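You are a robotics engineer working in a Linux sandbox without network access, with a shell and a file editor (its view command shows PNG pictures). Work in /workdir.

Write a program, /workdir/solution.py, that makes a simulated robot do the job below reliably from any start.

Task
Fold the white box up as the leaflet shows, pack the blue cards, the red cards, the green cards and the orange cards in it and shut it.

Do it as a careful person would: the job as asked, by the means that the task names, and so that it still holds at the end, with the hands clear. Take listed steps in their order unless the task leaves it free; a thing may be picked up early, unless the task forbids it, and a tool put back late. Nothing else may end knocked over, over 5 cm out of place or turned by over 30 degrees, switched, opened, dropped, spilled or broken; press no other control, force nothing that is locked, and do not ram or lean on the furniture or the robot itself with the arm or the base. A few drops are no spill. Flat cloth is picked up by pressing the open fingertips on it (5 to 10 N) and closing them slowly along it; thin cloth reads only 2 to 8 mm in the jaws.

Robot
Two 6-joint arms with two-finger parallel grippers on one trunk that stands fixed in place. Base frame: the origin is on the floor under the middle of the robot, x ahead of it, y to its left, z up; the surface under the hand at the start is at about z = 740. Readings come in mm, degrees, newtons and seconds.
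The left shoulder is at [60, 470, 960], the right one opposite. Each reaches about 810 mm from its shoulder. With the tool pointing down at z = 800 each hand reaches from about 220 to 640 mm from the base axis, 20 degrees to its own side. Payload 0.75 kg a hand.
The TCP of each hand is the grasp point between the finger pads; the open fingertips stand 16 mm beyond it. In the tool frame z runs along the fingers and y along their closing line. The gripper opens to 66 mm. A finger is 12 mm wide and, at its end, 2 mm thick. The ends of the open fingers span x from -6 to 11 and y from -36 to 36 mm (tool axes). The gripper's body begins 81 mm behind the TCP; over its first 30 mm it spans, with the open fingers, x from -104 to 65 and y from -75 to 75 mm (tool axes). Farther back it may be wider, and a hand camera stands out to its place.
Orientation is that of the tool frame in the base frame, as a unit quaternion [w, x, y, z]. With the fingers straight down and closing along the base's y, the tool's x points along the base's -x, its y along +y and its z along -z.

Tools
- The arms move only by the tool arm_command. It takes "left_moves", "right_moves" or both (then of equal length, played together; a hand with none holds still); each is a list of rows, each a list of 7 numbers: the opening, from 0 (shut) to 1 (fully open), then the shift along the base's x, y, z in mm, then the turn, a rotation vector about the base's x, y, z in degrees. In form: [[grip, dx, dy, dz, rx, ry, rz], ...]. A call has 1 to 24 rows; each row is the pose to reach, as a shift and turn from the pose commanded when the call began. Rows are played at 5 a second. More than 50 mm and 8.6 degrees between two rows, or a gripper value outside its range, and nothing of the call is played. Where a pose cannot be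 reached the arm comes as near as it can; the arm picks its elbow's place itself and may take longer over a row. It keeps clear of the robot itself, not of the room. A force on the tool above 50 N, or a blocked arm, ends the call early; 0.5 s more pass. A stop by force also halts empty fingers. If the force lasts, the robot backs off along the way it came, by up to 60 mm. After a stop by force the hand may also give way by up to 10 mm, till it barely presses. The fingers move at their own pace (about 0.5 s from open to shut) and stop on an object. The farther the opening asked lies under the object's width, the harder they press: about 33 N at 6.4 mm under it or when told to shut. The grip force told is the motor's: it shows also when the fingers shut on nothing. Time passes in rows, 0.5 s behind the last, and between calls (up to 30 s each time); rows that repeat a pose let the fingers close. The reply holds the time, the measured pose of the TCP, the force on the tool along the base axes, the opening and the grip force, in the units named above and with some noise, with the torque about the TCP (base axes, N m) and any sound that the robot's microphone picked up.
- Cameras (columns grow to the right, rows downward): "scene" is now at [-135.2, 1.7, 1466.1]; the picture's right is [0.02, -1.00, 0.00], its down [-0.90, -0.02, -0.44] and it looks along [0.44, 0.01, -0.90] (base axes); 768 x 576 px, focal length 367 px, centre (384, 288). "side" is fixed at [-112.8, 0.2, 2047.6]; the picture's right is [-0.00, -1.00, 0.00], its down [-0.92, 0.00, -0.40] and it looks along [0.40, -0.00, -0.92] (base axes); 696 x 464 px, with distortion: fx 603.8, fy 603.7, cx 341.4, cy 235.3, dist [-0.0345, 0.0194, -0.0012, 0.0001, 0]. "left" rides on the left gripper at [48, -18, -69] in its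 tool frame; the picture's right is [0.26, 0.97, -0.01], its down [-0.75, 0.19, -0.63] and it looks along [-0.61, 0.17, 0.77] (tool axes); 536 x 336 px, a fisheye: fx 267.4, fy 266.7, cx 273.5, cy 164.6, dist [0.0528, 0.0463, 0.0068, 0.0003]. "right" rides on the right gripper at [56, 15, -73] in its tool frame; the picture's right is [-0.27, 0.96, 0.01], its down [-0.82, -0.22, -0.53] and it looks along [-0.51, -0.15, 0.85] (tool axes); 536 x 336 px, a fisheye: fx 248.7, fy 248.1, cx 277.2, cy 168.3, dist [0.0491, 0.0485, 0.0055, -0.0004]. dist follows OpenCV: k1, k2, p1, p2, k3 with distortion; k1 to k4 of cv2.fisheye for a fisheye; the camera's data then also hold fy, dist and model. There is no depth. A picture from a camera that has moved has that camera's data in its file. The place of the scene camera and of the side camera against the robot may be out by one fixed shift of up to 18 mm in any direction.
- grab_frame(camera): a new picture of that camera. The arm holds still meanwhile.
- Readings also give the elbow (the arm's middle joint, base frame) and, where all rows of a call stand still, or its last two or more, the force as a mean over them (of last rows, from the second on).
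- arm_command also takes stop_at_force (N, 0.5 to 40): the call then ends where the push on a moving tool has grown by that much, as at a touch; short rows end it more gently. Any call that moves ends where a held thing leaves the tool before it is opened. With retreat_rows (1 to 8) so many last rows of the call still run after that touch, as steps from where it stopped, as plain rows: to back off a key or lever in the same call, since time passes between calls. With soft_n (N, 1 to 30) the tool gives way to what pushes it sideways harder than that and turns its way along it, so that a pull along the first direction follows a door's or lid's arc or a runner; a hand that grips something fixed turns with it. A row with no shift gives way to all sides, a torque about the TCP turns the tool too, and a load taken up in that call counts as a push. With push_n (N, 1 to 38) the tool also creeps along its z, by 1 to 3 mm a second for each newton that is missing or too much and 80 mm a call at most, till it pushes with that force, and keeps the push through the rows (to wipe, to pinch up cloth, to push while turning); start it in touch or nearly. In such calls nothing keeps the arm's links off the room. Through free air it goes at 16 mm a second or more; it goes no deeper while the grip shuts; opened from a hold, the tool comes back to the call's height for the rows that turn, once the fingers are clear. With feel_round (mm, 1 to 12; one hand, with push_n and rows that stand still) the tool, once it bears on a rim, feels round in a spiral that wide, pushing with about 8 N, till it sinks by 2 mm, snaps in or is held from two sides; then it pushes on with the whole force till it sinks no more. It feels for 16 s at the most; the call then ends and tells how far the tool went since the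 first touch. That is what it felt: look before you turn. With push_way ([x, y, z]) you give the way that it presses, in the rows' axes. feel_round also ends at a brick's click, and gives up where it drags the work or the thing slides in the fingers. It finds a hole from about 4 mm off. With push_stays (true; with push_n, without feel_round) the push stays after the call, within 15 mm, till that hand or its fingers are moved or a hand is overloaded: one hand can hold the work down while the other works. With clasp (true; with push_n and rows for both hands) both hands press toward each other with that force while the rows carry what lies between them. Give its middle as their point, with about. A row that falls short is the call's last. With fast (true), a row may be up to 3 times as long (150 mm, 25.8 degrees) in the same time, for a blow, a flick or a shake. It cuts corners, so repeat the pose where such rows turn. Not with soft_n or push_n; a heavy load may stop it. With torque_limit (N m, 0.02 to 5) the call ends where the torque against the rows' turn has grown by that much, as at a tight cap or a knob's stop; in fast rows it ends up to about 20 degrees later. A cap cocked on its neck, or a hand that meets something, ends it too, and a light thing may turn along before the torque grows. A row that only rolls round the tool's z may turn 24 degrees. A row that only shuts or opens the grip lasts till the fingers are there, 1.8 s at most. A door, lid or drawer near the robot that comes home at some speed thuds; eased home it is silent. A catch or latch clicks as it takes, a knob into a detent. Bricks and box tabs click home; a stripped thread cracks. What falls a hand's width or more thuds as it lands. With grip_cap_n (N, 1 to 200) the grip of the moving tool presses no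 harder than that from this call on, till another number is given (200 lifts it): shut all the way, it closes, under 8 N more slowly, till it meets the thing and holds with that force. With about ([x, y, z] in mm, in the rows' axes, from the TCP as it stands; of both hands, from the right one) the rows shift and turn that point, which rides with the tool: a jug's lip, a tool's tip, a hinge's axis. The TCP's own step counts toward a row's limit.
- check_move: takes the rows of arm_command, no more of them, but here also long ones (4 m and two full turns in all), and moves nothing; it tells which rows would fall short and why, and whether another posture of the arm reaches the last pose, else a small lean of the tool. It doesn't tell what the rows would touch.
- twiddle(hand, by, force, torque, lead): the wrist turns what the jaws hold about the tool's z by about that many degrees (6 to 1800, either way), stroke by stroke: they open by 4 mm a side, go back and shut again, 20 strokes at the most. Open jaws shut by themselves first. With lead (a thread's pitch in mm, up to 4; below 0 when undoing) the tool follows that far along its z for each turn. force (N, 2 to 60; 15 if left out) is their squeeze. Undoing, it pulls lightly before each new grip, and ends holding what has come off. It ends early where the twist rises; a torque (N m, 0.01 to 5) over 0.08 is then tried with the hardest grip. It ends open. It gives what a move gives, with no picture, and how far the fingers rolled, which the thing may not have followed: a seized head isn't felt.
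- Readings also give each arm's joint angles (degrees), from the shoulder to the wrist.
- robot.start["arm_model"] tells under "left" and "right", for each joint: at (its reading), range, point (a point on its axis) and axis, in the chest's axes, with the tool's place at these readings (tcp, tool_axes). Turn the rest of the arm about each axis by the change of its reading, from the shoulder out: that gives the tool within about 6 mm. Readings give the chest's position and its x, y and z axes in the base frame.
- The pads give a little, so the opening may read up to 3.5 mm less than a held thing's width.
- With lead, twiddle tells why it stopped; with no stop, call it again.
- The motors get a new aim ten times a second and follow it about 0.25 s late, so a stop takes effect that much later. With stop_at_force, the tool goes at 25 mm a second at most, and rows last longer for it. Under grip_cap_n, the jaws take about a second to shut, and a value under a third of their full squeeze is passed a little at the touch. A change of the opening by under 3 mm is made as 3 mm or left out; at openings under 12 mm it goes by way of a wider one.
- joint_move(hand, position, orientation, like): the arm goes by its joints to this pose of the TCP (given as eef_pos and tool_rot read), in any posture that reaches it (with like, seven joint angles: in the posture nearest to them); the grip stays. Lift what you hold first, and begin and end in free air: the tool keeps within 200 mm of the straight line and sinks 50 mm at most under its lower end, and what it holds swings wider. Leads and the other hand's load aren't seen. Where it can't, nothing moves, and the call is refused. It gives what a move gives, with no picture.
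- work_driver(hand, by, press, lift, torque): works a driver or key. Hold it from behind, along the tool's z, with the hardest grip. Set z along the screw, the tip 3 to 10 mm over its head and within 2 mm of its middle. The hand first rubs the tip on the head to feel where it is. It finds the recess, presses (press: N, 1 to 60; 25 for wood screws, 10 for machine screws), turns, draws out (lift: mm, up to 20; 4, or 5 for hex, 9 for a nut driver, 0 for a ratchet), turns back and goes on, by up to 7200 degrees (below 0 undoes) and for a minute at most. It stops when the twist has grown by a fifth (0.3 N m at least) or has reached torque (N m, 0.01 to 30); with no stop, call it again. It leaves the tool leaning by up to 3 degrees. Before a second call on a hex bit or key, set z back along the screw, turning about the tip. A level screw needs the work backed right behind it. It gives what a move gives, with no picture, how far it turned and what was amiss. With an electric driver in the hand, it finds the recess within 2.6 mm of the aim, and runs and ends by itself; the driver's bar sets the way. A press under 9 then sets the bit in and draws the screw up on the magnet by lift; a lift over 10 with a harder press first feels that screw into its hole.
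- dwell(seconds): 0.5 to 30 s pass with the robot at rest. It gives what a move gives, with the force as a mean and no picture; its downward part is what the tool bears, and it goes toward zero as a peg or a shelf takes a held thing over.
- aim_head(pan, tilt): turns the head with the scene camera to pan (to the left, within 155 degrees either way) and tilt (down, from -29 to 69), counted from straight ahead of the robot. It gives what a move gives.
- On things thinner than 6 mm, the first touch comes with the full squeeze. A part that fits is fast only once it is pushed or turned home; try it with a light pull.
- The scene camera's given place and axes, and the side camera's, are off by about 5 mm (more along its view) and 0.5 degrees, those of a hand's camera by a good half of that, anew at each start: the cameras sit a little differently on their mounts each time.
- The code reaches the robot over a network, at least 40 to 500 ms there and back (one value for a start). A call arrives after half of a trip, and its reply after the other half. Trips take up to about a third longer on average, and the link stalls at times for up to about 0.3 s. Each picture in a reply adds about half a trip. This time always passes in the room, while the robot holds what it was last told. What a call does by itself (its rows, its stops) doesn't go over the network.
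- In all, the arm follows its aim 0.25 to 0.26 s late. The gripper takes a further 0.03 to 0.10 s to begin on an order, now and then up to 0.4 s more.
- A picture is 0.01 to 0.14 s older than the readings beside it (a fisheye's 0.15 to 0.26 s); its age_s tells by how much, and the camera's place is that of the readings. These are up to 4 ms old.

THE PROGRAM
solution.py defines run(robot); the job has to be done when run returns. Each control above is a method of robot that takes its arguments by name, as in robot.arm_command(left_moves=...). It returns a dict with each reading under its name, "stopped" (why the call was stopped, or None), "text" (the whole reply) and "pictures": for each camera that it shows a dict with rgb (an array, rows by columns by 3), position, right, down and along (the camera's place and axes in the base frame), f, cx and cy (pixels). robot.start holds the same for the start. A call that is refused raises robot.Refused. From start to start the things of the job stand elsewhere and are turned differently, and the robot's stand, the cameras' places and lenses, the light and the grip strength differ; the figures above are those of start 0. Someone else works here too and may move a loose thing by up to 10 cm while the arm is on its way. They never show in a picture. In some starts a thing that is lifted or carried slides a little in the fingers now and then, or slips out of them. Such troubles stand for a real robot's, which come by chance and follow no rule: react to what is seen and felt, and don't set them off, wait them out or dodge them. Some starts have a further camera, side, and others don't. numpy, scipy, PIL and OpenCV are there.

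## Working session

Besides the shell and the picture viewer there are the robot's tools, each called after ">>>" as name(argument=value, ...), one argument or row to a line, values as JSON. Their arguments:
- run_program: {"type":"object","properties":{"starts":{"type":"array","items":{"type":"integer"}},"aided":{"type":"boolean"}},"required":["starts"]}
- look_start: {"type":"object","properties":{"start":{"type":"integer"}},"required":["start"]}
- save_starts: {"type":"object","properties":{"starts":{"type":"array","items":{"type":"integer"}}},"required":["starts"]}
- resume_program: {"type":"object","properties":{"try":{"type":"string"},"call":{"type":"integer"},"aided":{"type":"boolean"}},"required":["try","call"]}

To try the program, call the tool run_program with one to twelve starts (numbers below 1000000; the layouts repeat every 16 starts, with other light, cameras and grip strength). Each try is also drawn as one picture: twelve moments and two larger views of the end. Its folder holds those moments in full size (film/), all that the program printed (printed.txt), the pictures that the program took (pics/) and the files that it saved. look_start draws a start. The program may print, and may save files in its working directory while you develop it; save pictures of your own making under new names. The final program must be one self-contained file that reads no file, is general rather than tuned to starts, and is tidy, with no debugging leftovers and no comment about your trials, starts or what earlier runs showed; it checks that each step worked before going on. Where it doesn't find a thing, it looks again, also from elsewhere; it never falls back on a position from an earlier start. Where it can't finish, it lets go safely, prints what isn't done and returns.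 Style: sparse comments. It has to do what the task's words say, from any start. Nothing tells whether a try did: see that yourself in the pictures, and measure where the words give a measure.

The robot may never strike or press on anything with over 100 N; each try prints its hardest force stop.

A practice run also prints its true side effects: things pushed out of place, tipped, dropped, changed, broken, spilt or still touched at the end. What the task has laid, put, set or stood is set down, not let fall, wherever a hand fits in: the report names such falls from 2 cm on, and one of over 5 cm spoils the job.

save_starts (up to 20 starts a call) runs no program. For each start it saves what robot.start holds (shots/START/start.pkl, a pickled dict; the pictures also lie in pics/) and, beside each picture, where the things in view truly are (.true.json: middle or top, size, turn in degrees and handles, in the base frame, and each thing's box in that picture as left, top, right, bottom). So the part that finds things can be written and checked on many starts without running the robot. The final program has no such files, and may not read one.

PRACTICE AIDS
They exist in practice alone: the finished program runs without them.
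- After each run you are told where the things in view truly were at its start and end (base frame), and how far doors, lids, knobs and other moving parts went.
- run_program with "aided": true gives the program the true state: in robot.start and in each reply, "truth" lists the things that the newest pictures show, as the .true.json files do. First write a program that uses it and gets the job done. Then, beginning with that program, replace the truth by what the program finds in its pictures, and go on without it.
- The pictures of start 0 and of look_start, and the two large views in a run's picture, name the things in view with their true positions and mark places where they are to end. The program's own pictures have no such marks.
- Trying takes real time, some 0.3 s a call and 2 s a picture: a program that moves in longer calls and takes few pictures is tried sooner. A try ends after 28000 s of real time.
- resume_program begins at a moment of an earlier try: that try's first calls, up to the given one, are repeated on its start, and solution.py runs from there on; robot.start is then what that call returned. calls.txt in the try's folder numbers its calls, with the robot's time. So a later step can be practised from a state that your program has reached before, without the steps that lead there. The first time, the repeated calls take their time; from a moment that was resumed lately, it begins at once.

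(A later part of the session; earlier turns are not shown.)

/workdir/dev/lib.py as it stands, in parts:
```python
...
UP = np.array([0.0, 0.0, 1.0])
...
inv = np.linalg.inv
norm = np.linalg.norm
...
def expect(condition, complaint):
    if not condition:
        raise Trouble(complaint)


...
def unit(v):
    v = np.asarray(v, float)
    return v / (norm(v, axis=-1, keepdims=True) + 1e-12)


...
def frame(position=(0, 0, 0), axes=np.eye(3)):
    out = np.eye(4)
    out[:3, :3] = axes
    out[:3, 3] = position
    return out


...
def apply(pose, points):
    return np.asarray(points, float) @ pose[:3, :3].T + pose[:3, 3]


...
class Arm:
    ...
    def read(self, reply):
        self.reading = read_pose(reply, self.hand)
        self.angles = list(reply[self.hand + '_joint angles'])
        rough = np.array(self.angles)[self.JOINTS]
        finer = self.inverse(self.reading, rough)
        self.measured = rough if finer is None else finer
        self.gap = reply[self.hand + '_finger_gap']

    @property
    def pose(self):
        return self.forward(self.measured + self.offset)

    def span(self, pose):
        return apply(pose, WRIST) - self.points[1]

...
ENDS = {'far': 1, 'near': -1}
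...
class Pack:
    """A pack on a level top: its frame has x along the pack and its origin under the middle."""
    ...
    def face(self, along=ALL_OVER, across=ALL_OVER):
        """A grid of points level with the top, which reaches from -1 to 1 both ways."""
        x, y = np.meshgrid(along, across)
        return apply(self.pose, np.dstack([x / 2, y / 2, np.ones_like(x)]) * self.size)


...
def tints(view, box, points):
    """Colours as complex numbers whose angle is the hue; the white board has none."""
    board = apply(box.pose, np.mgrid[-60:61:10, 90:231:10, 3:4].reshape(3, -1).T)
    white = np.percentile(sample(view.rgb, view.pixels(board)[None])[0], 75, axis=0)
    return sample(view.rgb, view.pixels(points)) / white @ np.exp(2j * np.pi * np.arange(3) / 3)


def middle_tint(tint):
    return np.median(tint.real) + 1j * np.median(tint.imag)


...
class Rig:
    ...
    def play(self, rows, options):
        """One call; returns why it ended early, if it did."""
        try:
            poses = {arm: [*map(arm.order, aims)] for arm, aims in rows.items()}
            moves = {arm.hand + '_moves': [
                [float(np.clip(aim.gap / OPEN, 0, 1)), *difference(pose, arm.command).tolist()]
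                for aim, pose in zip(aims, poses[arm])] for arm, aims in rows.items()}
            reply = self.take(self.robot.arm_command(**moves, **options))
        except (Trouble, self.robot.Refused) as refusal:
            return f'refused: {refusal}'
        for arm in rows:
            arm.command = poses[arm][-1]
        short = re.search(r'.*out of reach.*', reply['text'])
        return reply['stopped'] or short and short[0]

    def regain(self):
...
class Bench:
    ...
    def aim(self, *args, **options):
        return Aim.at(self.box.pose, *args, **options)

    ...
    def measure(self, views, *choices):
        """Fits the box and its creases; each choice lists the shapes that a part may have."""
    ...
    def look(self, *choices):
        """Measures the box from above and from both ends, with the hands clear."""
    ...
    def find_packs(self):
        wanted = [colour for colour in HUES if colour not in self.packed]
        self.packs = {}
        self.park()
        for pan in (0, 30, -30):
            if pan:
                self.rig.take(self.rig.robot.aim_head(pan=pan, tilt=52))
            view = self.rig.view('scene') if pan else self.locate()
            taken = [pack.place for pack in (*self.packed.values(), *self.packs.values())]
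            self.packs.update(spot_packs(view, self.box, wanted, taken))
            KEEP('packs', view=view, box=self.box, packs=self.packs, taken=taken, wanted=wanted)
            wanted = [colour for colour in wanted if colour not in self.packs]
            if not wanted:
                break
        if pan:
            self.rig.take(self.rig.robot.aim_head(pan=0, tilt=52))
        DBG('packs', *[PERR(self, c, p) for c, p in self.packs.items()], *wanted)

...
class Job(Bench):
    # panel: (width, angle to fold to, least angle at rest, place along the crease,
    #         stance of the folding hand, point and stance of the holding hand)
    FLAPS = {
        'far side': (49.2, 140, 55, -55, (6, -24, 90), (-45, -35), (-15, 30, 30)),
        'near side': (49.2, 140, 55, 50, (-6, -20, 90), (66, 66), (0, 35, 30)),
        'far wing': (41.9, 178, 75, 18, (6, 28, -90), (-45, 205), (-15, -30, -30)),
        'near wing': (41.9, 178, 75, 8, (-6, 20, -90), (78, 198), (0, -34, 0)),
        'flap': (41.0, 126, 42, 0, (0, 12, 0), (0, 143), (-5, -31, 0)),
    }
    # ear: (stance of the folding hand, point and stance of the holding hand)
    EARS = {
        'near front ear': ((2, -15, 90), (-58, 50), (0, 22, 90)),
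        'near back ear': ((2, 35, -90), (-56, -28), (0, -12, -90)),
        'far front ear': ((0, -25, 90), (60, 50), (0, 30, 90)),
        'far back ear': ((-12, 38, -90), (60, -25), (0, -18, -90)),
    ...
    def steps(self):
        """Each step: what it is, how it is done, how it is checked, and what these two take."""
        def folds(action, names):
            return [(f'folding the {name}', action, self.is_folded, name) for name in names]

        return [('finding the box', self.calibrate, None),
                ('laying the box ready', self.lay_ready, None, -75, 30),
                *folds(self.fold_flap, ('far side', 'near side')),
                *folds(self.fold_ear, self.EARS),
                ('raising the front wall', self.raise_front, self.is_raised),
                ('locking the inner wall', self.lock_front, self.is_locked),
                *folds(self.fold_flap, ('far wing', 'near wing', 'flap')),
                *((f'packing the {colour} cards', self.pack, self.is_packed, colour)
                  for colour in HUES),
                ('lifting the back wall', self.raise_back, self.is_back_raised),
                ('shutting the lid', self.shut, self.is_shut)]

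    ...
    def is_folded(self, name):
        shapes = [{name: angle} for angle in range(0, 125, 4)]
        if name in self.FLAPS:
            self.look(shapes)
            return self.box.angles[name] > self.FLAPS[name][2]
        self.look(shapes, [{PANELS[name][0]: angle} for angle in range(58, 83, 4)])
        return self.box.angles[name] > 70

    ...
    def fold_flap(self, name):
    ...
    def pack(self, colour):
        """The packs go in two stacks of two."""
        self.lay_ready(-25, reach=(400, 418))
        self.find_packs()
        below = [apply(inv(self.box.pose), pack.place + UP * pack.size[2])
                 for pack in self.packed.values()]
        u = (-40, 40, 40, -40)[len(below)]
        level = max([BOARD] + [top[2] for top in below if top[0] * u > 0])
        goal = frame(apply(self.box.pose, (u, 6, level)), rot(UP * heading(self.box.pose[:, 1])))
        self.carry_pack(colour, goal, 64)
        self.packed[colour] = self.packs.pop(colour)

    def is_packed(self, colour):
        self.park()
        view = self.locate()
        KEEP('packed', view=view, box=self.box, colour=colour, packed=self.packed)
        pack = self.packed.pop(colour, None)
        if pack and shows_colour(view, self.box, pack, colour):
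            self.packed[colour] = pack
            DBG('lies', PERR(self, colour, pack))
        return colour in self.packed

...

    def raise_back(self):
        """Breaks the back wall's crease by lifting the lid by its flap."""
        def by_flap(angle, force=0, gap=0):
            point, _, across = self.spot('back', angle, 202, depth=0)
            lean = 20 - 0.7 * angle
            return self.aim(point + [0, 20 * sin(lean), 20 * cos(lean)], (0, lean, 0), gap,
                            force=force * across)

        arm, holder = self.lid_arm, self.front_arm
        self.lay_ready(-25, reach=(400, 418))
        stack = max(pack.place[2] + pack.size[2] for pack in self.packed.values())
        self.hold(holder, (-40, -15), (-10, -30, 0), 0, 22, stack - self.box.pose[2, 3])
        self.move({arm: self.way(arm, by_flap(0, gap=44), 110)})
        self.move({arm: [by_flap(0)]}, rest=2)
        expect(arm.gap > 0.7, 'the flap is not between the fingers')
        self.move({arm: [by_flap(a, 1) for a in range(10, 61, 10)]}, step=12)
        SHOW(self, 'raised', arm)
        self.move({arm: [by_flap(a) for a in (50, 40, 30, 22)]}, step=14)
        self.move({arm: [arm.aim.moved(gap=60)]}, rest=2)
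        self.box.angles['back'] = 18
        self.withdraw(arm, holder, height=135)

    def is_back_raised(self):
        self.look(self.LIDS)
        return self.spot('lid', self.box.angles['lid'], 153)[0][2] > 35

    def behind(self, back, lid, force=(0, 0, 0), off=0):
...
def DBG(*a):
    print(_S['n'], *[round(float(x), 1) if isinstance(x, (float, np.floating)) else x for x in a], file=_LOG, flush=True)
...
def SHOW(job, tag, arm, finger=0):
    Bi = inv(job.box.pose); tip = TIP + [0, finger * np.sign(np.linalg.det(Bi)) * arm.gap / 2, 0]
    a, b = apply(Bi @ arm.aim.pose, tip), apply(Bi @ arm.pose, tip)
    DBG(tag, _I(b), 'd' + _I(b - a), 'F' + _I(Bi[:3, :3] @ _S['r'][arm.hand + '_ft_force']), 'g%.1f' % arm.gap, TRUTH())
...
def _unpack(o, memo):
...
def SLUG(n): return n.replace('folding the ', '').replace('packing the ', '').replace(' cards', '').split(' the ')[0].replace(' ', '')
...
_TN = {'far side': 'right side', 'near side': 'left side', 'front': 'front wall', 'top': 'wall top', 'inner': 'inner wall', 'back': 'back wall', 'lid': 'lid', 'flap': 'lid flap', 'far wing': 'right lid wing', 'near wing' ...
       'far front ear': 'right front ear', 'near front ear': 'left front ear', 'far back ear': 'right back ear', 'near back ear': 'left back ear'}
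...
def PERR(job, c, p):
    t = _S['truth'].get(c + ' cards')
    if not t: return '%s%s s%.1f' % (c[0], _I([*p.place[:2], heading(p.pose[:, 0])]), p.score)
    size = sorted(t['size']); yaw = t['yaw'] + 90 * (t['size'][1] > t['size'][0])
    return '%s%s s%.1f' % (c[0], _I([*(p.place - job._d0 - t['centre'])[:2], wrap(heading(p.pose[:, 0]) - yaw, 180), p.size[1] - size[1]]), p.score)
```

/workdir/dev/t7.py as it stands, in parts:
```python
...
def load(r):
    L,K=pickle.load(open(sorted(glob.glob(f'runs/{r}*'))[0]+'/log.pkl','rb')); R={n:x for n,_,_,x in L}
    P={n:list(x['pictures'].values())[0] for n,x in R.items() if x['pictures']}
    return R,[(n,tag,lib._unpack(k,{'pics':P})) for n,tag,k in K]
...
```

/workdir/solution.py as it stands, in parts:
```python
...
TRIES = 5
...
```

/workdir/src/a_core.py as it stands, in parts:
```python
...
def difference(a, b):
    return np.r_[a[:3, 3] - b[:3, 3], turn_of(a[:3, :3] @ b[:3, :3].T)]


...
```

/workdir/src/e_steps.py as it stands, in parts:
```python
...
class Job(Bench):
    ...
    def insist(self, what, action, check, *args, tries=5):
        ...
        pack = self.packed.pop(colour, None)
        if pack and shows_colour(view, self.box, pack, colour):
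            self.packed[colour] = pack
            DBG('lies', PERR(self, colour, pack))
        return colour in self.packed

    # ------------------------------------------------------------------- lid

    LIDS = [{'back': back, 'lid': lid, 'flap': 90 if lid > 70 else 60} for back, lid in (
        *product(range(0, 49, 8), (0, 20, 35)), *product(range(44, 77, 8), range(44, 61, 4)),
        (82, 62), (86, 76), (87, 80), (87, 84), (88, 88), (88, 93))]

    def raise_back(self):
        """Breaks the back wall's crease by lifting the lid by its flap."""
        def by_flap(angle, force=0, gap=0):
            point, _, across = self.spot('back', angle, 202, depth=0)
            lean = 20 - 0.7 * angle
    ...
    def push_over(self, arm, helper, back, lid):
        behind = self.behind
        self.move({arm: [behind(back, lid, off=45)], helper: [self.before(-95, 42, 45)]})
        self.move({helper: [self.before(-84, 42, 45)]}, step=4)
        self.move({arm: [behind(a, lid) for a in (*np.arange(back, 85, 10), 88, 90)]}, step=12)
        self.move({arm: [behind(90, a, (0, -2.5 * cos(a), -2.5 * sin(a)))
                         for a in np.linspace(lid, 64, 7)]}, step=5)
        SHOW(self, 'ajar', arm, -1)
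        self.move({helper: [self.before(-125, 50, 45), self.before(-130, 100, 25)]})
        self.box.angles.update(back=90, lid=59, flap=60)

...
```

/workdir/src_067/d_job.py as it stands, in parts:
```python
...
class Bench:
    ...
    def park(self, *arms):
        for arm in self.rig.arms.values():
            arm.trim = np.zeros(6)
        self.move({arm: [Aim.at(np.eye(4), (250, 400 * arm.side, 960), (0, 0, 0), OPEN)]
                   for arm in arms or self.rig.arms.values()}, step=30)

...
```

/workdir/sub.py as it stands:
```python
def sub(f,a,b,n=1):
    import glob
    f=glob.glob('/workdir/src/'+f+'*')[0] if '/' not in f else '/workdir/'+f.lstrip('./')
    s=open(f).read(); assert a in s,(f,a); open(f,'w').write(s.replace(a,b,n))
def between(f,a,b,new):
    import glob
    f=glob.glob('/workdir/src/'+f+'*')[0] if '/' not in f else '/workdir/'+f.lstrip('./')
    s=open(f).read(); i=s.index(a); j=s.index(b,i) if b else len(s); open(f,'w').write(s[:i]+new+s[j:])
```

```bash
cd /workdir && sed -n '/CKPT farwing/,/CKPT flap/p' runs/067_start12/log.txt | grep -v -E "packs|inspect|grasp|down|set" | cut -c1-170; for d in runs/064_* runs/067_*; do echo "$d $(grep -o 'Rwing=[-0-9]*' $d/log.txt | cut -d= -f2 | tr '\n' ' ') | $(grep -o 'Lwing=[-0-9]*' $d/log.txt | cut -d= -f2| tr '\n' ' ') | $(grep -m1 ' ajar' $d/log.txt | grep -o -E 'd\(.*\) g|lid=[0-9]*' | tr '\n' ' ')"; done | cut -c6-
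```

```text
357 == CKPT farwing t=780 | 
373 look [87, 76, 69] err -0.9 2.0 y-0.3 inner-37 nbe+13| (404 -169 742 0 0) top=86
378 in (-144 214 3) d(2 -1 1) F(-27 10 14) g61.7 | Rbe=95 Rwing=88
384 pried 5 10 6 (-67 231 34) d(74 16 16) F(-1 1 -4) g58.1 | 
386 located err -1.6 2.6 y-0.6 inner-37 nbe+13| 
388 folded (-62 218 7) d(-1 3 0) F(-6 7 10) g23.8 | Rbe=93
396 look [86, 72, 69] err -1.3 0.9 y-0.5 inner-37 nbe+13| 
396 AGAIN folding the near wing
401 in (-144 215 3) d(2 0 1) F(-28 9 11) g61.9 | Rbe=97
415 pried 13 13 2.5 (-143 214 6) d(0 -1 -5) F(0 2 9) g57.8 | Rbe=94
416   !!  ["left hand out of reach, approached as far as the arm can: row 3 (row 3: the arm would meet the robot's body; short by 7.0 mm and 1.0 degrees)"]
418 TROUBLE folding the near wing left hand out of reach, approached as far as the arm can: row 3 (row 3: the arm would meet the robot's body; short by 7.0 mm and 1.0 deg
427 look [85, 66, 51] err -0.2 1.7 y-0.4 inner-37 fw+12 nbe+13| Rbe=92
427 AGAIN folding the near wing
441 look [84, 67, 50] err -0.1 1.0 y0.2 inner-36 fw+12 nbe+13| (404 -169 742 -1 0) inner=92
446 in (-144 213 3) d(2 -2 1) F(-24 7 12) g61.2 | Rbe=94
453 pried 6 9 3.5 (-72 235 32) d(66 20 8) F(1 0 -4) g57.8 | Lwing=3
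455 located err -1.4 1.9 y-0.3 inner-36 fw+12 nbe+13| 
457 folded (-62 214 11) d(-1 -1 4) F(-7 7 14) g24.4 | Lwing=172 Rbe=93
465 look [80, 65, 46] err -0.2 1.2 y0.3 inner-36 fw+12 nbe+13| Lwing=92
465 == CKPT nearwing t=982 | 
470 in (0 321 2) d(0 -4 2) F(-8 26 11) g61.0 | 
477 pried 6 13  (-5 287 31) d(-5 -34 14) F(3 2 -4) g58.0 | flap=6
479 located err -1.2 1.7 y-0.1 inner-36 flap-6 fw+12 nbe+13| 
481 folded (4 257 29) d(4 2 1) F(-4 9 4) g29.1 | flap=115
489 look [80, 65, 41] err -1.7 1.7 y0.1 inner-36 fw+12 nbe+13| flap=58
489 == CKPT flap t=1031 | 
064_start17 33 11 172 90  | 30 10 172 90  | d(3 2 2) F(-4 6 4) g lid=59 
064_start20 31 10 172 91  | 32 11 172 91 87  | d(2 1 1) F(-5 6 4) g lid=59 
064_start22 31 8 172 91  | 33 12 172 90  | d(2 -2 3) F(-5 5 5) g lid=58 
064_start28 30 10 172 90 89  | 30 10 172 90 88  | d(3 2 4) F(-4 5 5) g lid=53 
064_start29 30 10 172 91 89  | -2 30 10 172 91  | d(4 2 2) F(-5 6 4) g lid=59 
064_start30 30 11 172 91  | 31 12 172 91  | d(1 2 3) F(-4 6 4) g lid=56 
064_start31 37 11 172 91 88  | 69 49 172 91  | d(4 2 1) F(-3 6 3) g lid=58 
064_start32 2 172 91 88  | 116 60 172 91 90  | d(5 3 1) F(-4 8 5) g lid=58 
067_start12 28 8 172 91 88 79 77 76  | 3 172 92  | d(10 6 12) F(-11 19 18) g lid=41 
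067_start18 33 10 172 91 89  | 113 59 172 90  | d(4 2 2) F(-5 7 5) g lid=58 
067_start19 36 14 172 90 88  | 4 10 40 21 172 91  | d(2 -1 2) F(-4 6 4) g lid=58 
067_start21 32 12 172 91 85 88  | 59 10 172 91  | d(2 0 2) F(-4 6 5) g lid=59 
067_start23 36 14 172 91 88 85 72 62 60 45 27 6 -19  | 3 10 99 49 172 91  | d(10 6 14) F(-9 16 18) g lid=41 
067_start24 34 11 172 91 86 84  | 2  | 
067_start25 34 13 172 91 89  | 6 4 172 90  | d(2 1 0) F(-5 6 4) g lid=61 
067_start26 36 10 172 91 89  | 40 54 172 91  | d(2 1 2) F(-5 6 4) g lid=58 
067_start27 37 15 172 90  | -2 32 13 172 90  | d(2 1 1) F(-6 6 4) g lid=60 
067_start32 4 172 91 88  | 4 42  | 
```

View /workdir/runs/067_start23/film.png

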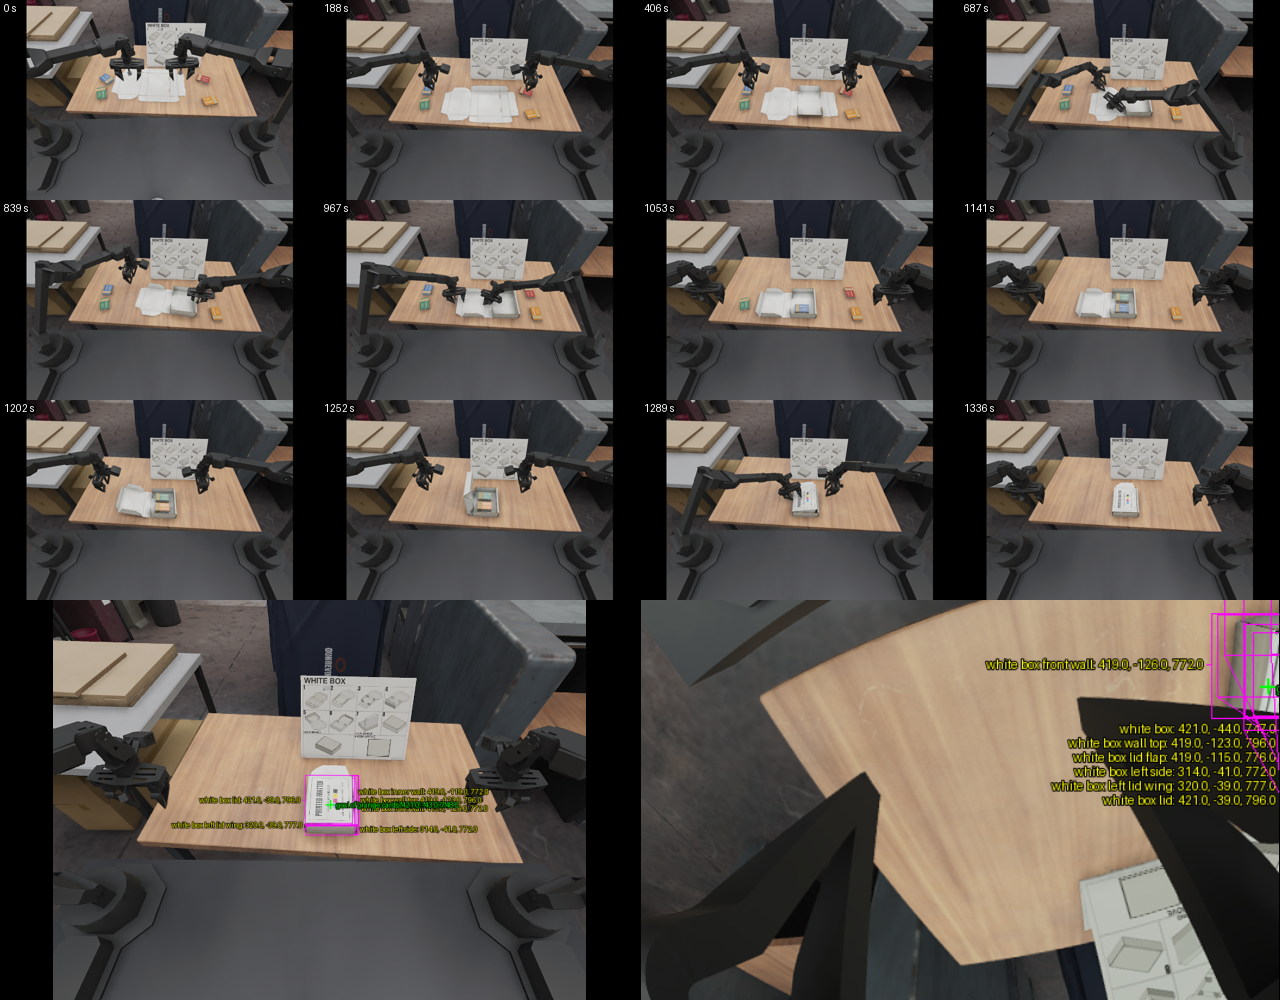

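```bash
cd /workdir; cat > /tmp/q.py <<'E'
import pickle,numpy as np,sys
for run,a,b in (('067_start12',401,420),('067_start23',386,403)):
    log,keep=pickle.load(open(f'runs/{run}/log.pkl','rb')); print(run)
    for n,name,kw,r in log:
        if a<=n<=b and (n<a+5 or n>b-6):
            t={x['name']:x for x in r.get('truth',[])}
            print(n,name[:5],r['time'],np.round(r['left_eef_pos']),np.round(r['left_ft_force']),np.round(r['right_eef_pos']),np.round(r['right_ft_force']),t.get('white box right lid wing',{}).get('now'),r['stopped'],[l[:90] for l in r['text'].split('\n') if not l.startswith(('left','right','chest','head','time','taken'))])
E
python3 /tmp/q.py | cut -c1-260
```

```text
067_start12
401 arm_c 872.0 [290.  52. 761.] [-28.  10.  11.] [480.  24. 755.] [19.  5. 28.] 87.4 None []
402 arm_c 873.4 [290.  52. 761.] [-23.  -1.  -6.] [480.  24. 755.] [20.  4. 31.] 87.4 None []
403 arm_c 874.4 [290.  52. 762.] [-23.   0.  -7.] [480.  24. 755.] [20.  4. 31.] 87.4 None []
404 arm_c 875.4 [290.  52. 763.] [-26.   4.  -6.] [480.  24. 755.] [20.  5. 30.] 87.4 None []
405 arm_c 876.4 [290.  52. 764.] [-25.   3.  -7.] [480.  24. 755.] [21.  3. 31.] 87.4 None []
415 arm_c 887.9 [289.  51. 764.] [0. 2. 9.] [479.  24. 756.] [-6. -4.  2.] 87.4 None []
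416 arm_c 889.2 [254.  45. 762.] [-1.  5.  1.] [542.  -3. 775.] [-10.  -9.   3.] 81.2 None []
417 joint 890.3 [254.  44. 762.] [ 3. -6. -3.] [542.  -2. 775.] [-11.  -8.   3.] 80.7 None []
418 joint 891.4 [254.  44. 762.] [ 3. -5. -4.] [544.  -3. 776.] [11.  8. -3.] 79.4 None []
419 arm_c 894.2 [253.  46. 762.] [-1.  3. -0.] [544.  -3. 777.] [11.  8. -2.] 79.4 None []
420 arm_c 897.0 [256.  44. 887.] [-0.  1. -4.] [540.  -5. 880.] [ 2.  1. -4.] 79.4 None []
067_start23
386 arm_c 790.4 [299.  51. 767.] [-31.  18.  20.] [495.  22. 765.] [20.  4. 28.] 85.3 None ['stops so far: 1']
387 arm_c 791.8 [298.  51. 769.] [-19.   1.  -1.] [495.  22. 765.] [20.  5. 29.] 85.3 None ['stops so far: 1']
388 arm_c 792.7 [298.  50. 769.] [-18.  -2.  -5.] [495.  22. 765.] [19.  5. 30.] 85.3 None ['stops so far: 1']
389 arm_c 793.6 [298.  51. 769.] [-19.  -2.  -4.] [495.  22. 765.] [20.  6. 26.] 85.3 None ['stops so far: 1']
390 arm_c 794.5 [298.  51. 769.] [-22.   3.  -6.] [495.  22. 765.] [19.  5. 28.] 85.3 None ['stops so far: 1']
398 arm_c 802.4 [298.  48. 777.] [ 0. -1. -2.] [496.  21. 766.] [ 1. -0.  0.] 85.3 None ['stops so far: 1']
399 arm_c 803.3 [298.  48. 777.] [ 2. -2. -2.] [496.  21. 766.] [1. 0. 1.] 85.3 None ['stops so far: 1']
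400 arm_c 804.2 [298.  48. 777.] [ 0. -2. -0.] [496.  21. 766.] [ 0. -1.  0.] 85.3 None ['stops so far: 1']
401 arm_c 805.7 [251.  37. 767.] [-2.  5.  2.] [556.  -2. 785.] [-11.  -7.   3.] 73.2 None ['stops so far: 1']
402 joint 806.6 [252.  38. 767.] [ 2. -3. -4.] [556.  -2. 785.] [-9. -6.  1.] 73.2 None ['stops so far: 1']
403 joint 807.7 [252.  37. 767.] [ 3. -5. -4.] [559.  -4. 788.] [12.  7. -3.] 72.0 None ['stops so far: 1']
```

```bash
cd /workdir && cat > /tmp/q.py <<'E'
import pickle,numpy as np,sys
for run,a,b in (('067_start12',405,412),('067_start23',391,398)):
    log,keep=pickle.load(open(f'runs/{run}/log.pkl','rb')); print(run); last=20
    for n,name,kw,r in log:
        if a<=n<=b:
            f=abs(r['right_ft_force'][0])
            print(n,name[:5],r['time'],np.round(r['left_eef_pos']),np.round(r['left_ft_force']),np.round(r['right_ft_force']))
            if f<10<last: print([l[:200] for l in r['text'].split('\n') if not l.startswith(('left_','right_','chest','head'))],[k for k in r if not k.startswith(('left_','right_'))])
            last=f
E
python3 /tmp/q.py | cut -c1-400
```

```text
067_start12
405 arm_c 876.4 [290.  52. 764.] [-25.   3.  -7.] [21.  3. 31.]
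406 arm_c 877.4 [290.  52. 766.] [-27.   6.  -6.] [20.  3. 31.]
407 arm_c 878.4 [291.  51. 770.] [-28.   7.  -6.] [22.  4. 30.]
408 arm_c 880.1 [292.  49. 775.] [ 1. -1. -1.] [-4. -4.  1.]
['time: 880.1', "left joints allow a turn about the tool's z of: [130.0, -220.0]"] ['stopped', 'text', 'time', "left joints allow a turn about the tool's z of", 'chest position', 'chest axes', 'head pan, tilt', 'truth', 'pictures']
409 arm_c 881.3 [289.  54. 772.] [-0. -2.  1.] [-5. -5.  0.]
410 arm_c 882.4 [290.  53. 768.] [ 0. -1.  3.] [-4. -4.  1.]
411 arm_c 883.6 [289.  53. 763.] [ 0. -0.  4.] [-4. -4.  1.]
412 arm_c 884.8 [289.  52. 764.] [-0.  3. 10.] [-5. -4.  1.]
067_start23
391 arm_c 795.5 [298.  51. 770.] [-25.   6.  -6.] [20.  4. 27.]
392 arm_c 796.4 [298.  50. 771.] [-24.   3.  -7.] [19.  4. 27.]
393 arm_c 797.3 [299.  50. 773.] [-26.   5.  -6.] [19.  3. 26.]
394 arm_c 798.2 [299.  50. 776.] [-26.   6.  -6.] [20.  3. 27.]
395 arm_c 799.1 [299.  49. 777.] [-26.   6.  -6.] [20.  3. 27.]
396 arm_c 800.5 [298.  48. 777.] [ 1. -2. -1.] [ 0. -0.  0.]
['time: 800.5', "left joints allow a turn about the tool's z of: [120.0, -220.0]", 'stops so far: 1'] ['stopped', 'text', 'time', "left joints allow a turn about the tool's z of", 'chest position', 'chest axes', 'head pan, tilt', 'stops so far', 'truth', 'pictures']
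397 arm_c 801.5 [298.  48. 777.] [ 2. -3. -2.] [0. 0. 1.]
398 arm_c 802.4 [298.  48. 777.] [ 0. -1. -2.] [ 1. -0.  0.]
```

```bash
cd /workdir; cat src/b_y_packs.py; python3 - <<'E'
import pickle,numpy as np
o=pickle.load(open('/tmp/lead.pkl','rb'))
print(sorted([(round(abs(x[6][0]),1),x[0],x[1]) for x in o if x[0].startswith('064')])[-6:])
E
```

```text
# ------------------------------------------------------------ the card packs

HUES = {'blue': 215, 'red': 5, 'green': 138, 'orange': 33}
PACK = np.array([85.0, 55.0, 18.0])
BAND = (0.39, 0.85)
ALL_OVER = np.linspace(-0.85, 0.85, 19)


class Pack:
    """A pack on a level top: its frame has x along the pack and its origin under the middle."""

    def __init__(self, pose, scale, score=0.0):
        self.pose, self.scale, self.score = pose, scale, score
        self.place, self.size = pose[:3, 3], PACK * scale

    def footprint(self, margin=0):
        corners = np.array([(1, 1, 0), (1, -1, 0), (-1, -1, 0), (-1, 1, 0)])
        return apply(self.pose, corners * (self.size / 2 + margin))

    def face(self, along=ALL_OVER, across=ALL_OVER):
        """A grid of points level with the top, which reaches from -1 to 1 both ways."""
        x, y = np.meshgrid(along, across)
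        return apply(self.pose, np.dstack([x / 2, y / 2, np.ones_like(x)]) * self.size)


def overlap(a, b):
    """The area that two sets of points both cover, seen from above."""
    a, b = (cv2.convexHull(np.float32(points[:, :2])) for points in (a, b))
    return cv2.intersectConvexConvex(a, b)[0]


def fit_pack(view, place, yaws, reach, cell, scales=np.arange(0.9, 1.11, 0.02), pull=0):
    """The pack whose edges suit a picture best, within reach of a place."""
    half = int((reach + 70) / cell)
    flat = np.dstack([*np.mgrid[-half:half + 1, -half:half + 1] * cell,
                      np.full((2 * half + 1,) * 2, PACK[2])])
    inner = int(reach / cell)
    stray = pull * cell * np.hypot(*np.mgrid[-inner:inner + 1, -inner:inner + 1])
    sight = view.pose[:3, 3] - place
    best = Pack(frame(place), 1.0)

    def shifted(image, along, across):
        return cv2.getRectSubPix(image, (2 * inner + 1,) * 2,
                                 (half + across / cell, half + along / cell))

    for yaw in yaws:
        pose = frame(place, rot(UP * yaw))
        pixels = view.pixels(apply(pose, flat))
        top = cv2.GaussianBlur(sample(view.rgb, pixels), (0, 0), 0.8)
        clear = np.float32(view.shows(pixels) & (top.max(2) > 0.45 * np.percentile(top, 90)))
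        clear = cv2.erode(clear, np.ones((5, 5)))[..., None]
        top = np.log(top + 25)
        top -= 0.4 * top.mean(2, keepdims=True)
        ends, flanks = (
            np.sqrt(norm(cv2.blur(np.gradient(top, axis=k) * clear, size), axis=2))
            for k, size in enumerate([(int(24 / cell) * 2 + 1, 1), (1, int(39 / cell) * 2 + 1)]))
        foot = sight @ pose[:3, :2] * PACK[2] / sight[2]
        for scale in scales:
            a, b = PACK[:2] * scale / 2
            score = (shifted(ends, a, 0) + shifted(ends, -a, 0)
                     + 1.5 * (shifted(flanks, 0, b) + shifted(flanks, 0, -b)) - stray)
            if cell > 1:
                score += 0.7 * np.maximum(*(sum(shifted(ends, s * a * edge, 0) for edge in BAND)
                                            for s in (1, -1)))
                score += 0.4 * shifted(ends, *(foot + [np.copysign(a, foot[0]), 0]))
                score += 0.4 * shifted(flanks, *(foot + [0, np.copysign(b, foot[1])]))
            at = np.unravel_index(score.argmax(), score.shape)
            if score[at] > best.score:
                best = Pack(pose @ frame([*(np.array(at) - inner) * cell, 0]), scale, score[at])
    return best


def tints(view, box, points):
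    """Colours as complex numbers whose angle is the hue; the white board has none."""
    board = apply(box.pose, np.mgrid[-60:61:10, 90:231:10, 3:4].reshape(3, -1).T)
    white = np.percentile(sample(view.rgb, view.pixels(board)[None])[0], 75, axis=0)
    return sample(view.rgb, view.pixels(points)) / white @ np.exp(2j * np.pi * np.arange(3) / 3)


def middle_tint(tint):
    return np.median(tint.real) + 1j * np.median(tint.imag)


def hue_error(tint, colour):
    return abs(wrap(np.angle(tint, deg=True) - HUES[colour]))


def shows_colour(view, box, pack, colour):
    """Whether the picture has that colour where this pack's top should be."""
    tint = middle_tint(tints(view, box, pack.face()))
    DBG('colour', int(np.angle(tint, deg=True)), int(100 * abs(tint)))
    return abs(tint) > 0.035 and hue_error(tint, colour) < 55


def stands_out(view, box, pack):
    """A pack's tint, and how much more vivid it is than the table on three sides or more."""
    face = tints(view, box, pack.face())
    strips = [pack.face(**{way: s * np.linspace(1.25, 1.5, 3)})
              for way in ('along', 'across') for s in (1, -1)]
    around = np.array([middle_tint(tints(view, box, strip)) for strip in strips])
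    unlike = abs(face - middle_tint(around))
    tint = middle_tint(face[unlike >= np.median(unlike)])
    return tint, np.sort(((tint - around) * np.exp(-1j * np.angle(tint))).real)[1]


def vivid_places(view, box, taken):
    """Where a patch of a pack's size has more of a pack's colour than the table, and how much."""
    grid = table_grid(box.pose[2, 3] + PACK[2], 4)
    x, y = grid[..., 0], abs(grid[..., 1])
    tint = tints(view, box, grid)
    wood = middle_tint(tint[(abs(x - 460) < 130) & (y < 450) & (abs(tint) > 0.06)])
    free = (abs(x - 510) < 320) & (y < 620)
    for place in taken:
        free &= norm((grid - place)[..., :2], axis=2) > 55
    score = 0
    for way in np.exp(-1j * np.radians([*HUES.values()])):
        vivid = cv2.blur((tint * way).real.clip(max(0, (wood * way).real)), (3, 3))
        patches = cv2.morphologyEx(vivid, cv2.MORPH_TOPHAT, np.ones((17, 17)))
        score = np.maximum(score, cv2.GaussianBlur(patches * free, (0, 0), 4))
    peaks = (score == cv2.dilate(score, np.ones((21, 21)))) & (score > 0.02)
    return sorted(zip(score[peaks], grid[peaks] - UP * PACK[2]), key=lambda peak: -peak[0])[:8]


def spot_packs(view, box, colours, taken):
    """The packs of these colours that the picture shows away from the places taken."""
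    packs, merits = [], []
    for vivid, place in vivid_places(view, box, taken):
        packs.append(fit_pack(view, place, range(0, 180, 5), 34, 2, (0.93, 1, 1.07)))
        tint, contrast = stands_out(view, box, packs[-1])
        merits.append([packs[-1].score ** 2 * np.clip(min(vivid, contrast), 0, 0.08)
                       * max(0, 1 - (hue_error(tint, colour) / 42) ** 2) for colour in colours])
    merits = np.reshape(merits, (-1, len(colours)))
    return {colours[j]: packs[k] for k, j in zip(*linear_sum_assignment(-merits))
            if merits[k, j] > 0.08}
[(np.float64(6.4), '064_start28', 368), (np.float64(6.4), '064_start31', 115), (np.float64(6.5), '064_start20', 344), (np.float64(6.5), '064_start32', 387), (np.float64(6.7), '064_start20', 345), (np.float64(6.7), '064_start32', 388)]
```

```bash
cd /workdir && grep -H "TROUBLE.*box was moved" runs/0[4-6]*/log.txt | cut -c1-170; echo; grep -h -B4 -A12 "TROUBLE.*slipped" runs/067_start21/log.txt runs/067_start23/log.txt | cut -c1-150; grep -h -B3 -A6 "TROUBLE.*not between" runs/067_start25/log.txt | cut -c1-150
```

```text
runs/067_start23/log.txt:411 TROUBLE folding the near wing the box was moved | 

432 grasp blue 0.0 89.4 20
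434 inspect 312 b(-1 -2 -1 -1) s2.0
440 down (-87 375 8) d(0 0 0) F(-2 1 2) g64.1 | 
442   !! stopped in row 6 (left hand): the held thing left the tool; the commanded pose is now the  []
445 TROUBLE packing the blue cards the blue cards slipped out of the fingers | 
449 AGAIN packing the blue cards
451 packs o(-2 3 0 0) s2.1 b(0 -3 2 0) s2.3 r(-3 3 -1 0) s2.3 g(2 -2 1 0) s1.9
451 grasp blue 0.0 89.3 20
453 inspect 306 b(-1 -2 0 -1) s2.0
459 down (-86 375 7) d(-1 1 -1) F(-5 2 3) g65.9 | 
466 set (-40 5 10) d(0 2 0) F(-3 2 3) g54.4 | 
470 colour -143 18
470 lies b(1 -3 0 1) s0.0
470 == CKPT blue t=900 | 
472 packs o(-2 3 0 0) s2.1 r(-3 3 -1 0) s2.3 g(2 -2 1 0) s1.9
472 grasp red 0.0 89.4 -15
474 inspect 107 r(-20 -70 89 -2) s0.6
--
557 grasp green 15.0 88.9 25
559 inspect 242 g(1 -2 0 -1) s1.6
565 down (-14 394 9) d(-2 -1 0) F(-4 0 3) g66.0 | 
567   !! stopped in row 6 (left hand): the held thing left the tool; the commanded pose is now the  []
570 TROUBLE packing the green cards the green cards slipped out of the fingers | 
574 AGAIN packing the green cards
576 packs o(0 3 0 -1) s2.2 g(0 -1 2 -1) s2.0
576 grasp green 15.0 88.9 25
578 inspect 240 g(1 -1 1 -1) s1.6
584 down (-10 396 10) d(2 0 1) F(-5 1 2) g66.0 | 
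591 set (40 5 28) d(0 2 -1) F(3 -4 5) g58.7 | 
595 colour 145 8
595 lies g(-1 -1 1 0) s0.0
595 == CKPT green t=1141 | 
597 packs o(0 3 0 -1) s2.2
597 grasp orange 0.0 -91.1 5
599 inspect 203 o(1 1 0 -1) s1.3
512 grasp blue 0.0 -90.5 10
514 inspect 263 b(1 0 -1 -1) s1.8
520 down (63 -346 5) d(2 0 1) F(-3 -1 2) g65.9 | 
521 TROUBLE packing the blue cards the blue cards are not between the fingers | 
525 AGAIN packing the blue cards
527 packs b(-1 4 -1 0) s2.4 o(0 4 0 0) s2.3 g(-1 -3 -1 0) s2.0 r(-2 -2 1 0) s2.0
527 grasp blue 0.0 -90.5 10
529 inspect 270 b(1 1 0 -1) s1.8
532 down (53 -434 4) d(0 -1 0) F(1 0 2) g65.9 | 
540 set (-38 7 10) d(2 0 1) F(0 0 6) g54.4 | 
```

```bash
cd /workdir && python3 - <<'E'
from sub import *
sub('b_y', "np.reshape(merits, (-1, len(colours)))", "np.reshape(merits, (len(packs), len(colours)))")
sub('b_y', '''    """Whether the picture has that colour where this pack's top should be."""
    tint = middle_tint(tints(view, box, pack.face()))''', '''    """Whether the picture has that colour on top of a pack that is given in the box frame."""
    tint = middle_tint(tints(view, box, apply(box.pose, pack.face())))''')
sub('d_', """            taken = [pack.place for pack in (*self.packed.values(), *self.packs.values())]
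""", """            taken = [apply(self.box.pose, pack.place) for pack in self.packed.values()]
            taken += [pack.place for pack in self.packs.values()]
""")
sub('e_', """        below = [apply(inv(self.box.pose), pack.place + UP * pack.size[2])
                 for pack in self.packed.values()]
""", """        below = [pack.place + UP * pack.size[2] for pack in self.packed.values()]
""")
sub('e_', """        self.packed[colour] = self.packs.pop(colour)
""", """        self.packed[colour] = Pack(inv(self.box.pose) @ goal, self.packs.pop(colour).scale)
""")
sub('e_', "DBG('lies', PERR(self, colour, pack))", "DBG('lies', PERR(self, colour, Pack(self.box.pose @ pack.pose, pack.scale)))")
sub('e_', "0, 22, stack - self.box.pose[2, 3])", "0, 22, stack)")
# slack guard
sub('a_', """        self.gap = reply[self.hand + '_finger_gap']
""", """        self.gap = reply[self.hand + '_finger_gap']
        self.force = -np.array(reply[self.hand + '_ft_force'])
""")
sub('a_', """    def span(self, pose):""", """    def is_slack(self):
        \"\"\"Whether it was told to push hard and does not.\"\"\"
        return norm(self.aim.force) > 20 and self.force @ unit(self.aim.force) < 8

    def span(self, pose):""")
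sub('c_', """        return reply['stopped'] or short and short[0]
""", """        slack = all(arm.is_slack() for arm in self.arms.values())
        return reply['stopped'] or short and short[0] or slack and 'the arms gave way'
""")
# wings
sub('e_', "(41.9, 178, 75, 18,", "(41.9, 178, 82, 18,")
sub('e_', "(41.9, 178, 75, 8,", "(41.9, 178, 82, 8,")
sub('e_', """                ('lifting the back wall',""", """                ('squaring the wings', self.square_wings, None),
                ('lifting the back wall',""")
sub('e_', """    def raise_back(self):""", """    def square_wings(self):
        \"\"\"A wing that has been pushed open since it was folded would land on the side.\"\"\"
        for name in ('near wing', 'far wing'):
            if not self.is_folded(name):
                self.fold_flap(name)
                expect(self.is_folded(name), f'the {name} stands open')

    def raise_back(self):""")
sub('e_', """        self.look(self.LIDS)
        return self.box.angles['back'] + self.box.angles['lid'] > 177
""", """        self.look(self.LIDS, *([{f'{end} wing': a} for a in (90, 20, 0, -20)] for end in ENDS))
        angles = self.box.angles
        return angles['back'] + angles['lid'] > 177 and all(angles[f'{end} wing'] > 60 for end in ENDS)
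""")
E
grep -n "^ENDS" src/*; ./build all; cat > dev/t42.py <<'E'
import pickle,numpy as np,sys,re,glob
G={'__name__':'x'}; exec(open('dev/lib.py').read(),G); globals().update({k:v for k,v in G.items() if k[:2]!='__'}); G['DBG']=lambda *a:0
for d in sys.argv[1:]:
    log,keep=pickle.load(open(d+'/log.pkl','rb')); pics={n:list(r['pictures'].values())[0] for n,name,kw,r in log if name=='grab_frame'}
    looks=[(n,k) for n,t,k in keep if t=='look' and len(k['views'])==3]
    nf=pickle.load(open(d+'/ck_flap.pkl','rb'))[0]; nb=pickle.load(open(d+'/ck_blue.pkl','rb'))[0]
    job=object.__new__(Job); s=d[5:]
    k=_unpack([k for n,k in looks if n<nb][-1],{'pics':pics}); job.box=k['box']; G['_S']['truth']=k['truth']
    for name in ('near wing','far wing'):
        job.measure(k['views'],[{name:a} for a in range(0,125,4)])
        tn=_TN[name] if np.linalg.det(job.box.pose)>0 else _TN[{'near wing':'far wing','far wing':'near wing'}[name]]
        s+=' %.0f(%.0f)'%(job.box.angles[name],k['truth']['white box '+tn]['now'])
    k=_unpack(looks[-1][1],{'pics':pics}); job.box=k['box']
    job.measure(k['views'],Job.LIDS,*([{f'{end} wing': a} for a in (90, 20, 0, -20)] for end in ENDS))
    print(s,'| end',[round(job.box.angles[n]) for n in('back','lid','near wing','far wing')],flush=True)
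E
(python3 dev/t42.py runs/067_start{12,23,18,19,21,25,26,27} > /tmp/o1 2>&1 & python3 dev/t42.py runs/064_* > /tmp/o2 2>&1; wait); cat /tmp/o1 /tmp/o2
```

```text
src/b_vision.py:40:ENDS = {'far': 1, 'near': -1}
067_start12 90(91) 81(79) | end [48, 21, 91, 81]
067_start23 91(91) 74(72) | end [88, 89, 90, -12]
067_start18 89(90) 91(90) | end [87, 91, 90, 90]
067_start19 90(90) 90(87) | end [88, 90, 90, 90]
067_start21 91(91) 86(85) | end [87, 94, 90, 90]
067_start25 90(90) 90(89) | end [88, 90, 90, 90]
067_start26 90(91) 89(88) | end [87, 94, 90, 90]
067_start27 90(90) 91(90) | end [87, 91, 90, 90]
064_start17 89(90) 91(90) | end [87, 91, 90, 90]
064_start20 90(91) 88(86) | end [87, 92, 90, 90]
064_start22 89(90) 92(91) | end [87, 90, 90, 90]
064_start28 89(90) 91(90) | end [87, 90, 90, 90]
064_start29 89(91) 90(89) | end [87, 90, 90, 90]
064_start30 90(90) 91(90) | end [87, 91, 90, 90]
064_start31 88(91) 89(88) | end [87, 94, 90, 90]
064_start32 89(91) 88(88) | end [87, 91, 90, 90]
```

```bash
cd /workdir && python3 - <<'E'
from sub import *
sub('e_', "(41.9, 178, 82, 18,", "(41.9, 178, 84, 18,")
sub('e_', "(41.9, 178, 82, 8,", "(41.9, 178, 84, 8,")
sub('e_', """        self.look(self.LIDS, *([{f'{end} wing': a} for a in (90, 20, 0, -20)] for end in ENDS))
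        angles = self.box.angles
        return angles['back'] + angles['lid'] > 177 and all(angles[f'{end} wing'] > 60 for end in ENDS)
""", """        self.look(self.LIDS, *([{name: a} for a in (90, 20, 0, -20)] for name in self.WINGS))
        back, lid, *wings = map(self.box.angles.get, ('back', 'lid', *self.WINGS))
        return back + lid > 175.5 and min(wings) > 60
""")
sub('e_', "        for name in ('near wing', 'far wing'):\n", "        for name in self.WINGS:\n")
sub('e_', "    LIDS = [", "    WINGS = 'near wing', 'far wing'\n    LIDS = [")
sub('e_', """        SHOW(self, 'ajar', arm, -1)
""", """        SHOW(self, 'ajar', arm, -1)
        expect(difference(arm.pose, arm.aim.pose)[2] < 10, 'the lid does not come down')
""")
E
cat > dev/e28.py <<'E'
def main(job, resumed):
    job.packed = {c: Pack(inv(job.box.pose) @ p.pose, p.scale) for c, p in job.packed.items()}
    steps = job.steps(); names = [SLUG(s[0]) for s in steps]
    for s in steps[names.index(resumed) + 1:]:
        job.insist(*s, tries=TRIES)
    job.park(); DBG('DONE')
E
grep -h " ajar " runs/05[3-9]*/log.txt runs/06*/log.txt | grep -o "d([-0-9 ]*)" | awk '{print $3}' | tr -d ')' | sort -n | uniq -c | tr '\n' ';'
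./build all; ./dry 2>&1 | tail -3 | cut -c1-200; ./smoke 2>&1 | tail -3 | cut -c1-200; ./build e28 067_start23:orange
```

```text
      2 -4;      1 -3;      7 -2;     10 -1;     17 0;     15 1;     17 2;      7 3;      1 4;      1 5;      1 12;      2 14;      2 15;      1 16;
Still running in the background as job /tmp/bash_jobs.1000/3b58542cc78f (pid 13806).
```

```bash
cd /workdir; cat /tmp/bash_jobs.1000/3b58542cc78f/stdout | tail -8; cat /tmp/bash_jobs.1000/3b58542cc78f/rc; ps aux | grep -E "dry|smoke" | head; sed -n 24,70p dry | cut -c1-220; grep -H " ajar " runs/05[3-9]*/log.txt runs/06*/log.txt | grep -E "d\([-0-9]+ [-0-9]+ 1[0-9]\)" | cut -c1-170
```

```text
agent    13938  0.0  0.0   4320  2652 ?        S    09:07   0:00 grep -E dry|smoke
    def arm_command(s,**kw):
        n=max(map(len,rec.values())); s.t+=n*.2+.8; s.n+=1; w=dict(reach=0,lim=999,trunk=999,hands=999,low=999,j5=999,row=0)
        for h in HANDS:
            if h+'_moves' in kw:
                m=np.diff(np.array([[0]*7]+kw[h+'_moves']),axis=0); w['row']=max(w['row'],norm(m[:,1:4],axis=1).max())
        for k in range(n):
            C=[]
            for h,a in rig.arms.items():
                aim,p,q=rec[h][k] if rec[h] else (a.aim,a.command,a.q); C.append((cloud(a,aim.pose,aim.gap),cloud(a,p,aim.gap)))
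                if not rec[h]: continue
                w['reach']=max(w['reach'],*[norm(apply(x,[0,0,-200])-a.points[1]) for x in(p,aim.pose)])
                w['lim']=min(w['lim'],(q-a.limits[:,0])[[0,1,3,4,5]].min(),(a.limits[:,1]-q).min()); w['j5hi']=max(w.get('j5hi',0),q[4]); w['j5']=min(w['j5'],q[4])
                w['trunk']=min(w['trunk'],*[np.maximum(c[:,0]-187,c[:,2]-860).min() for c in C[-1]]); w['low']=min(w['low'],C[-1][0][NF:,2].min()-job.box.pose[2,3])
            w['hands']=min(w['hands'],*[cKDTree(C[0][j]).query(C[1][j])[0].min() for j in(0,1)])
        bad={k:int(v) for k,v in w.items() if {'reach':v>578,'lim':v<8,'trunk':v<10,'hands':v<18,'low':v<30,'j5':v<15,'j5hi':v>118,'row':v>47}[k]}
        if bad or len(sys.argv)>1: print(s.n,[h[0] for h in HANDS if rec[h]],STEP[0],'>'.join('%s:%d'%(f.function,f.lineno-f.frame.f_code.co_firstlineno) for f in inspect.stack()[4:-5][::-1]),bad)
        for r in rec.values(): r.clear()
        return dict(stopped=None,text='')
    def __getattr__(s,n): return lambda **k:dict(stopped=None,text='')
rig.robot=Fake()
def take(r):
    for a in rig.arms.values(): a.measured=a.q-a.offset; a.gap=a.aim.gap or (54 if any(f.function=='carry_pack' for f in inspect.stack(0)) else 8)
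    return r
rig.take=take
import collections; G["_S"]["r"]=collections.defaultdict(float)
for k in 'DBG SHOW CKPT PIC KEEP CHEAT'.split(): G[k]=lambda *a,**k:None
G['DRY']=True; G['ERR']=G['PERR']=lambda *a:''; STEP=['']
G['expect']=lambda c,m:(None if c or 'reach' not in m else print('!!',m))
def look(s,*c): A=s.front_arm,s.lid_arm; s.withdraw(*A); s.move({a:[s.post(a,0),s.post(a)] for a in A})
def fp(s):
    s.park()
    if not s.packs: s.packs={c:Pack(frame((x,y,742),rot(UP*a)),1) for c,(x,y,a) in zip(HUES,eval(os.environ.get('PACKS','(296,-354,15),(373,264,-36),(515,-391,20),(445,348,-11)')))}
ins=Job.insist
def insist(s,w,act,chk,*a,**k): STEP[0]=SLUG(w); ins(s,w,act,chk and (lambda *a:(chk(*a),True)[1]),*a,**k)
Job.is_packed=lambda s,c:s.park(); Job.look=look; Job.measure=Rig.view=lambda *a:None; Job.confirm=Job.locate=lambda s:None; Job.find_packs=fp; Job.inspect=lambda *a:True; Job.insist=insist; job.slips=dict.fromkeys(PANEL
if 'dry_patch' in G: G['dry_patch'](job)
main(job,RESUME[0]); print('dry ok: %d moves, %d s'%(rig.robot.n,rig.robot.t))
runs/067_start12/log.txt:608 ajar (10 39 89) d(10 6 12) F(-11 19 18) g64.3 | (405 -34 742 -1 0) back=91 Lbe=99 lid=41 Rbe=99
runs/067_start12/log.txt:634 ajar (8 37 92) d(8 4 14) F(-13 19 18) g64.3 | (421 -58 742 -2 0) back=91 inner=91 Lbe=101 lid=41 Rbe=101
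runs/067_start12/log.txt:660 ajar (6 39 92) d(6 5 15) F(-15 21 17) g64.0 | (438 -83 742 -3 0) back=91 Lbe=100 lid=41 Rbe=100
runs/067_start12/log.txt:686 ajar (6 38 93) d(6 5 15) F(-15 19 15) g64.3 | (455 -107 742 -5 0) back=91 Lbe=99 lid=41 Rbe=99
runs/067_start12/log.txt:712 ajar (7 38 94) d(7 5 16) F(-11 15 15) g64.3 | (471 -130 742 -6 0) back=91 Lbe=98 lid=41 Rbe=98
runs/067_start23/log.txt:633 ajar (10 39 91) d(10 6 14) F(-9 16 18) g64.0 | (415 -33 747 -2 0) back=91 Lbe=102 lid=41 Rbe=102cat: /tmp/bash_jobs.1000/3b58542cc78f/rc: No such file or directory
```

```bash
cd /workdir && kill -- -$(cat /tmp/bash_jobs.1000/3b58542cc78f/pid); sed -i 's/^rig.take=take$/rig.take=take; Arm.is_slack=lambda s:False/' dry && sed -i "s/^class R:/G['Arm'].is_slack=lambda s:False\nclass R:/" smoke && sed -i "s/\[2\] < 10, 'the lid does not/[2] < 9, 'the lid does not/" src/e_steps.py && ./build all; timeout 200 ./dry 2>&1 | tail -3 | cut -c1-200; timeout 300 ./smoke 2>&1 | tail -3 | cut -c1-200; ./build e28 067_start23:orange
```

```text
242 ['r'] nearwing fold_flap:24>withdraw:3 {'lim': 7}
DONE
dry ok: 353 moves, 912 s
540 AGAIN shutting the lid
541 DONE

resume runs/067_start23 call 611
```

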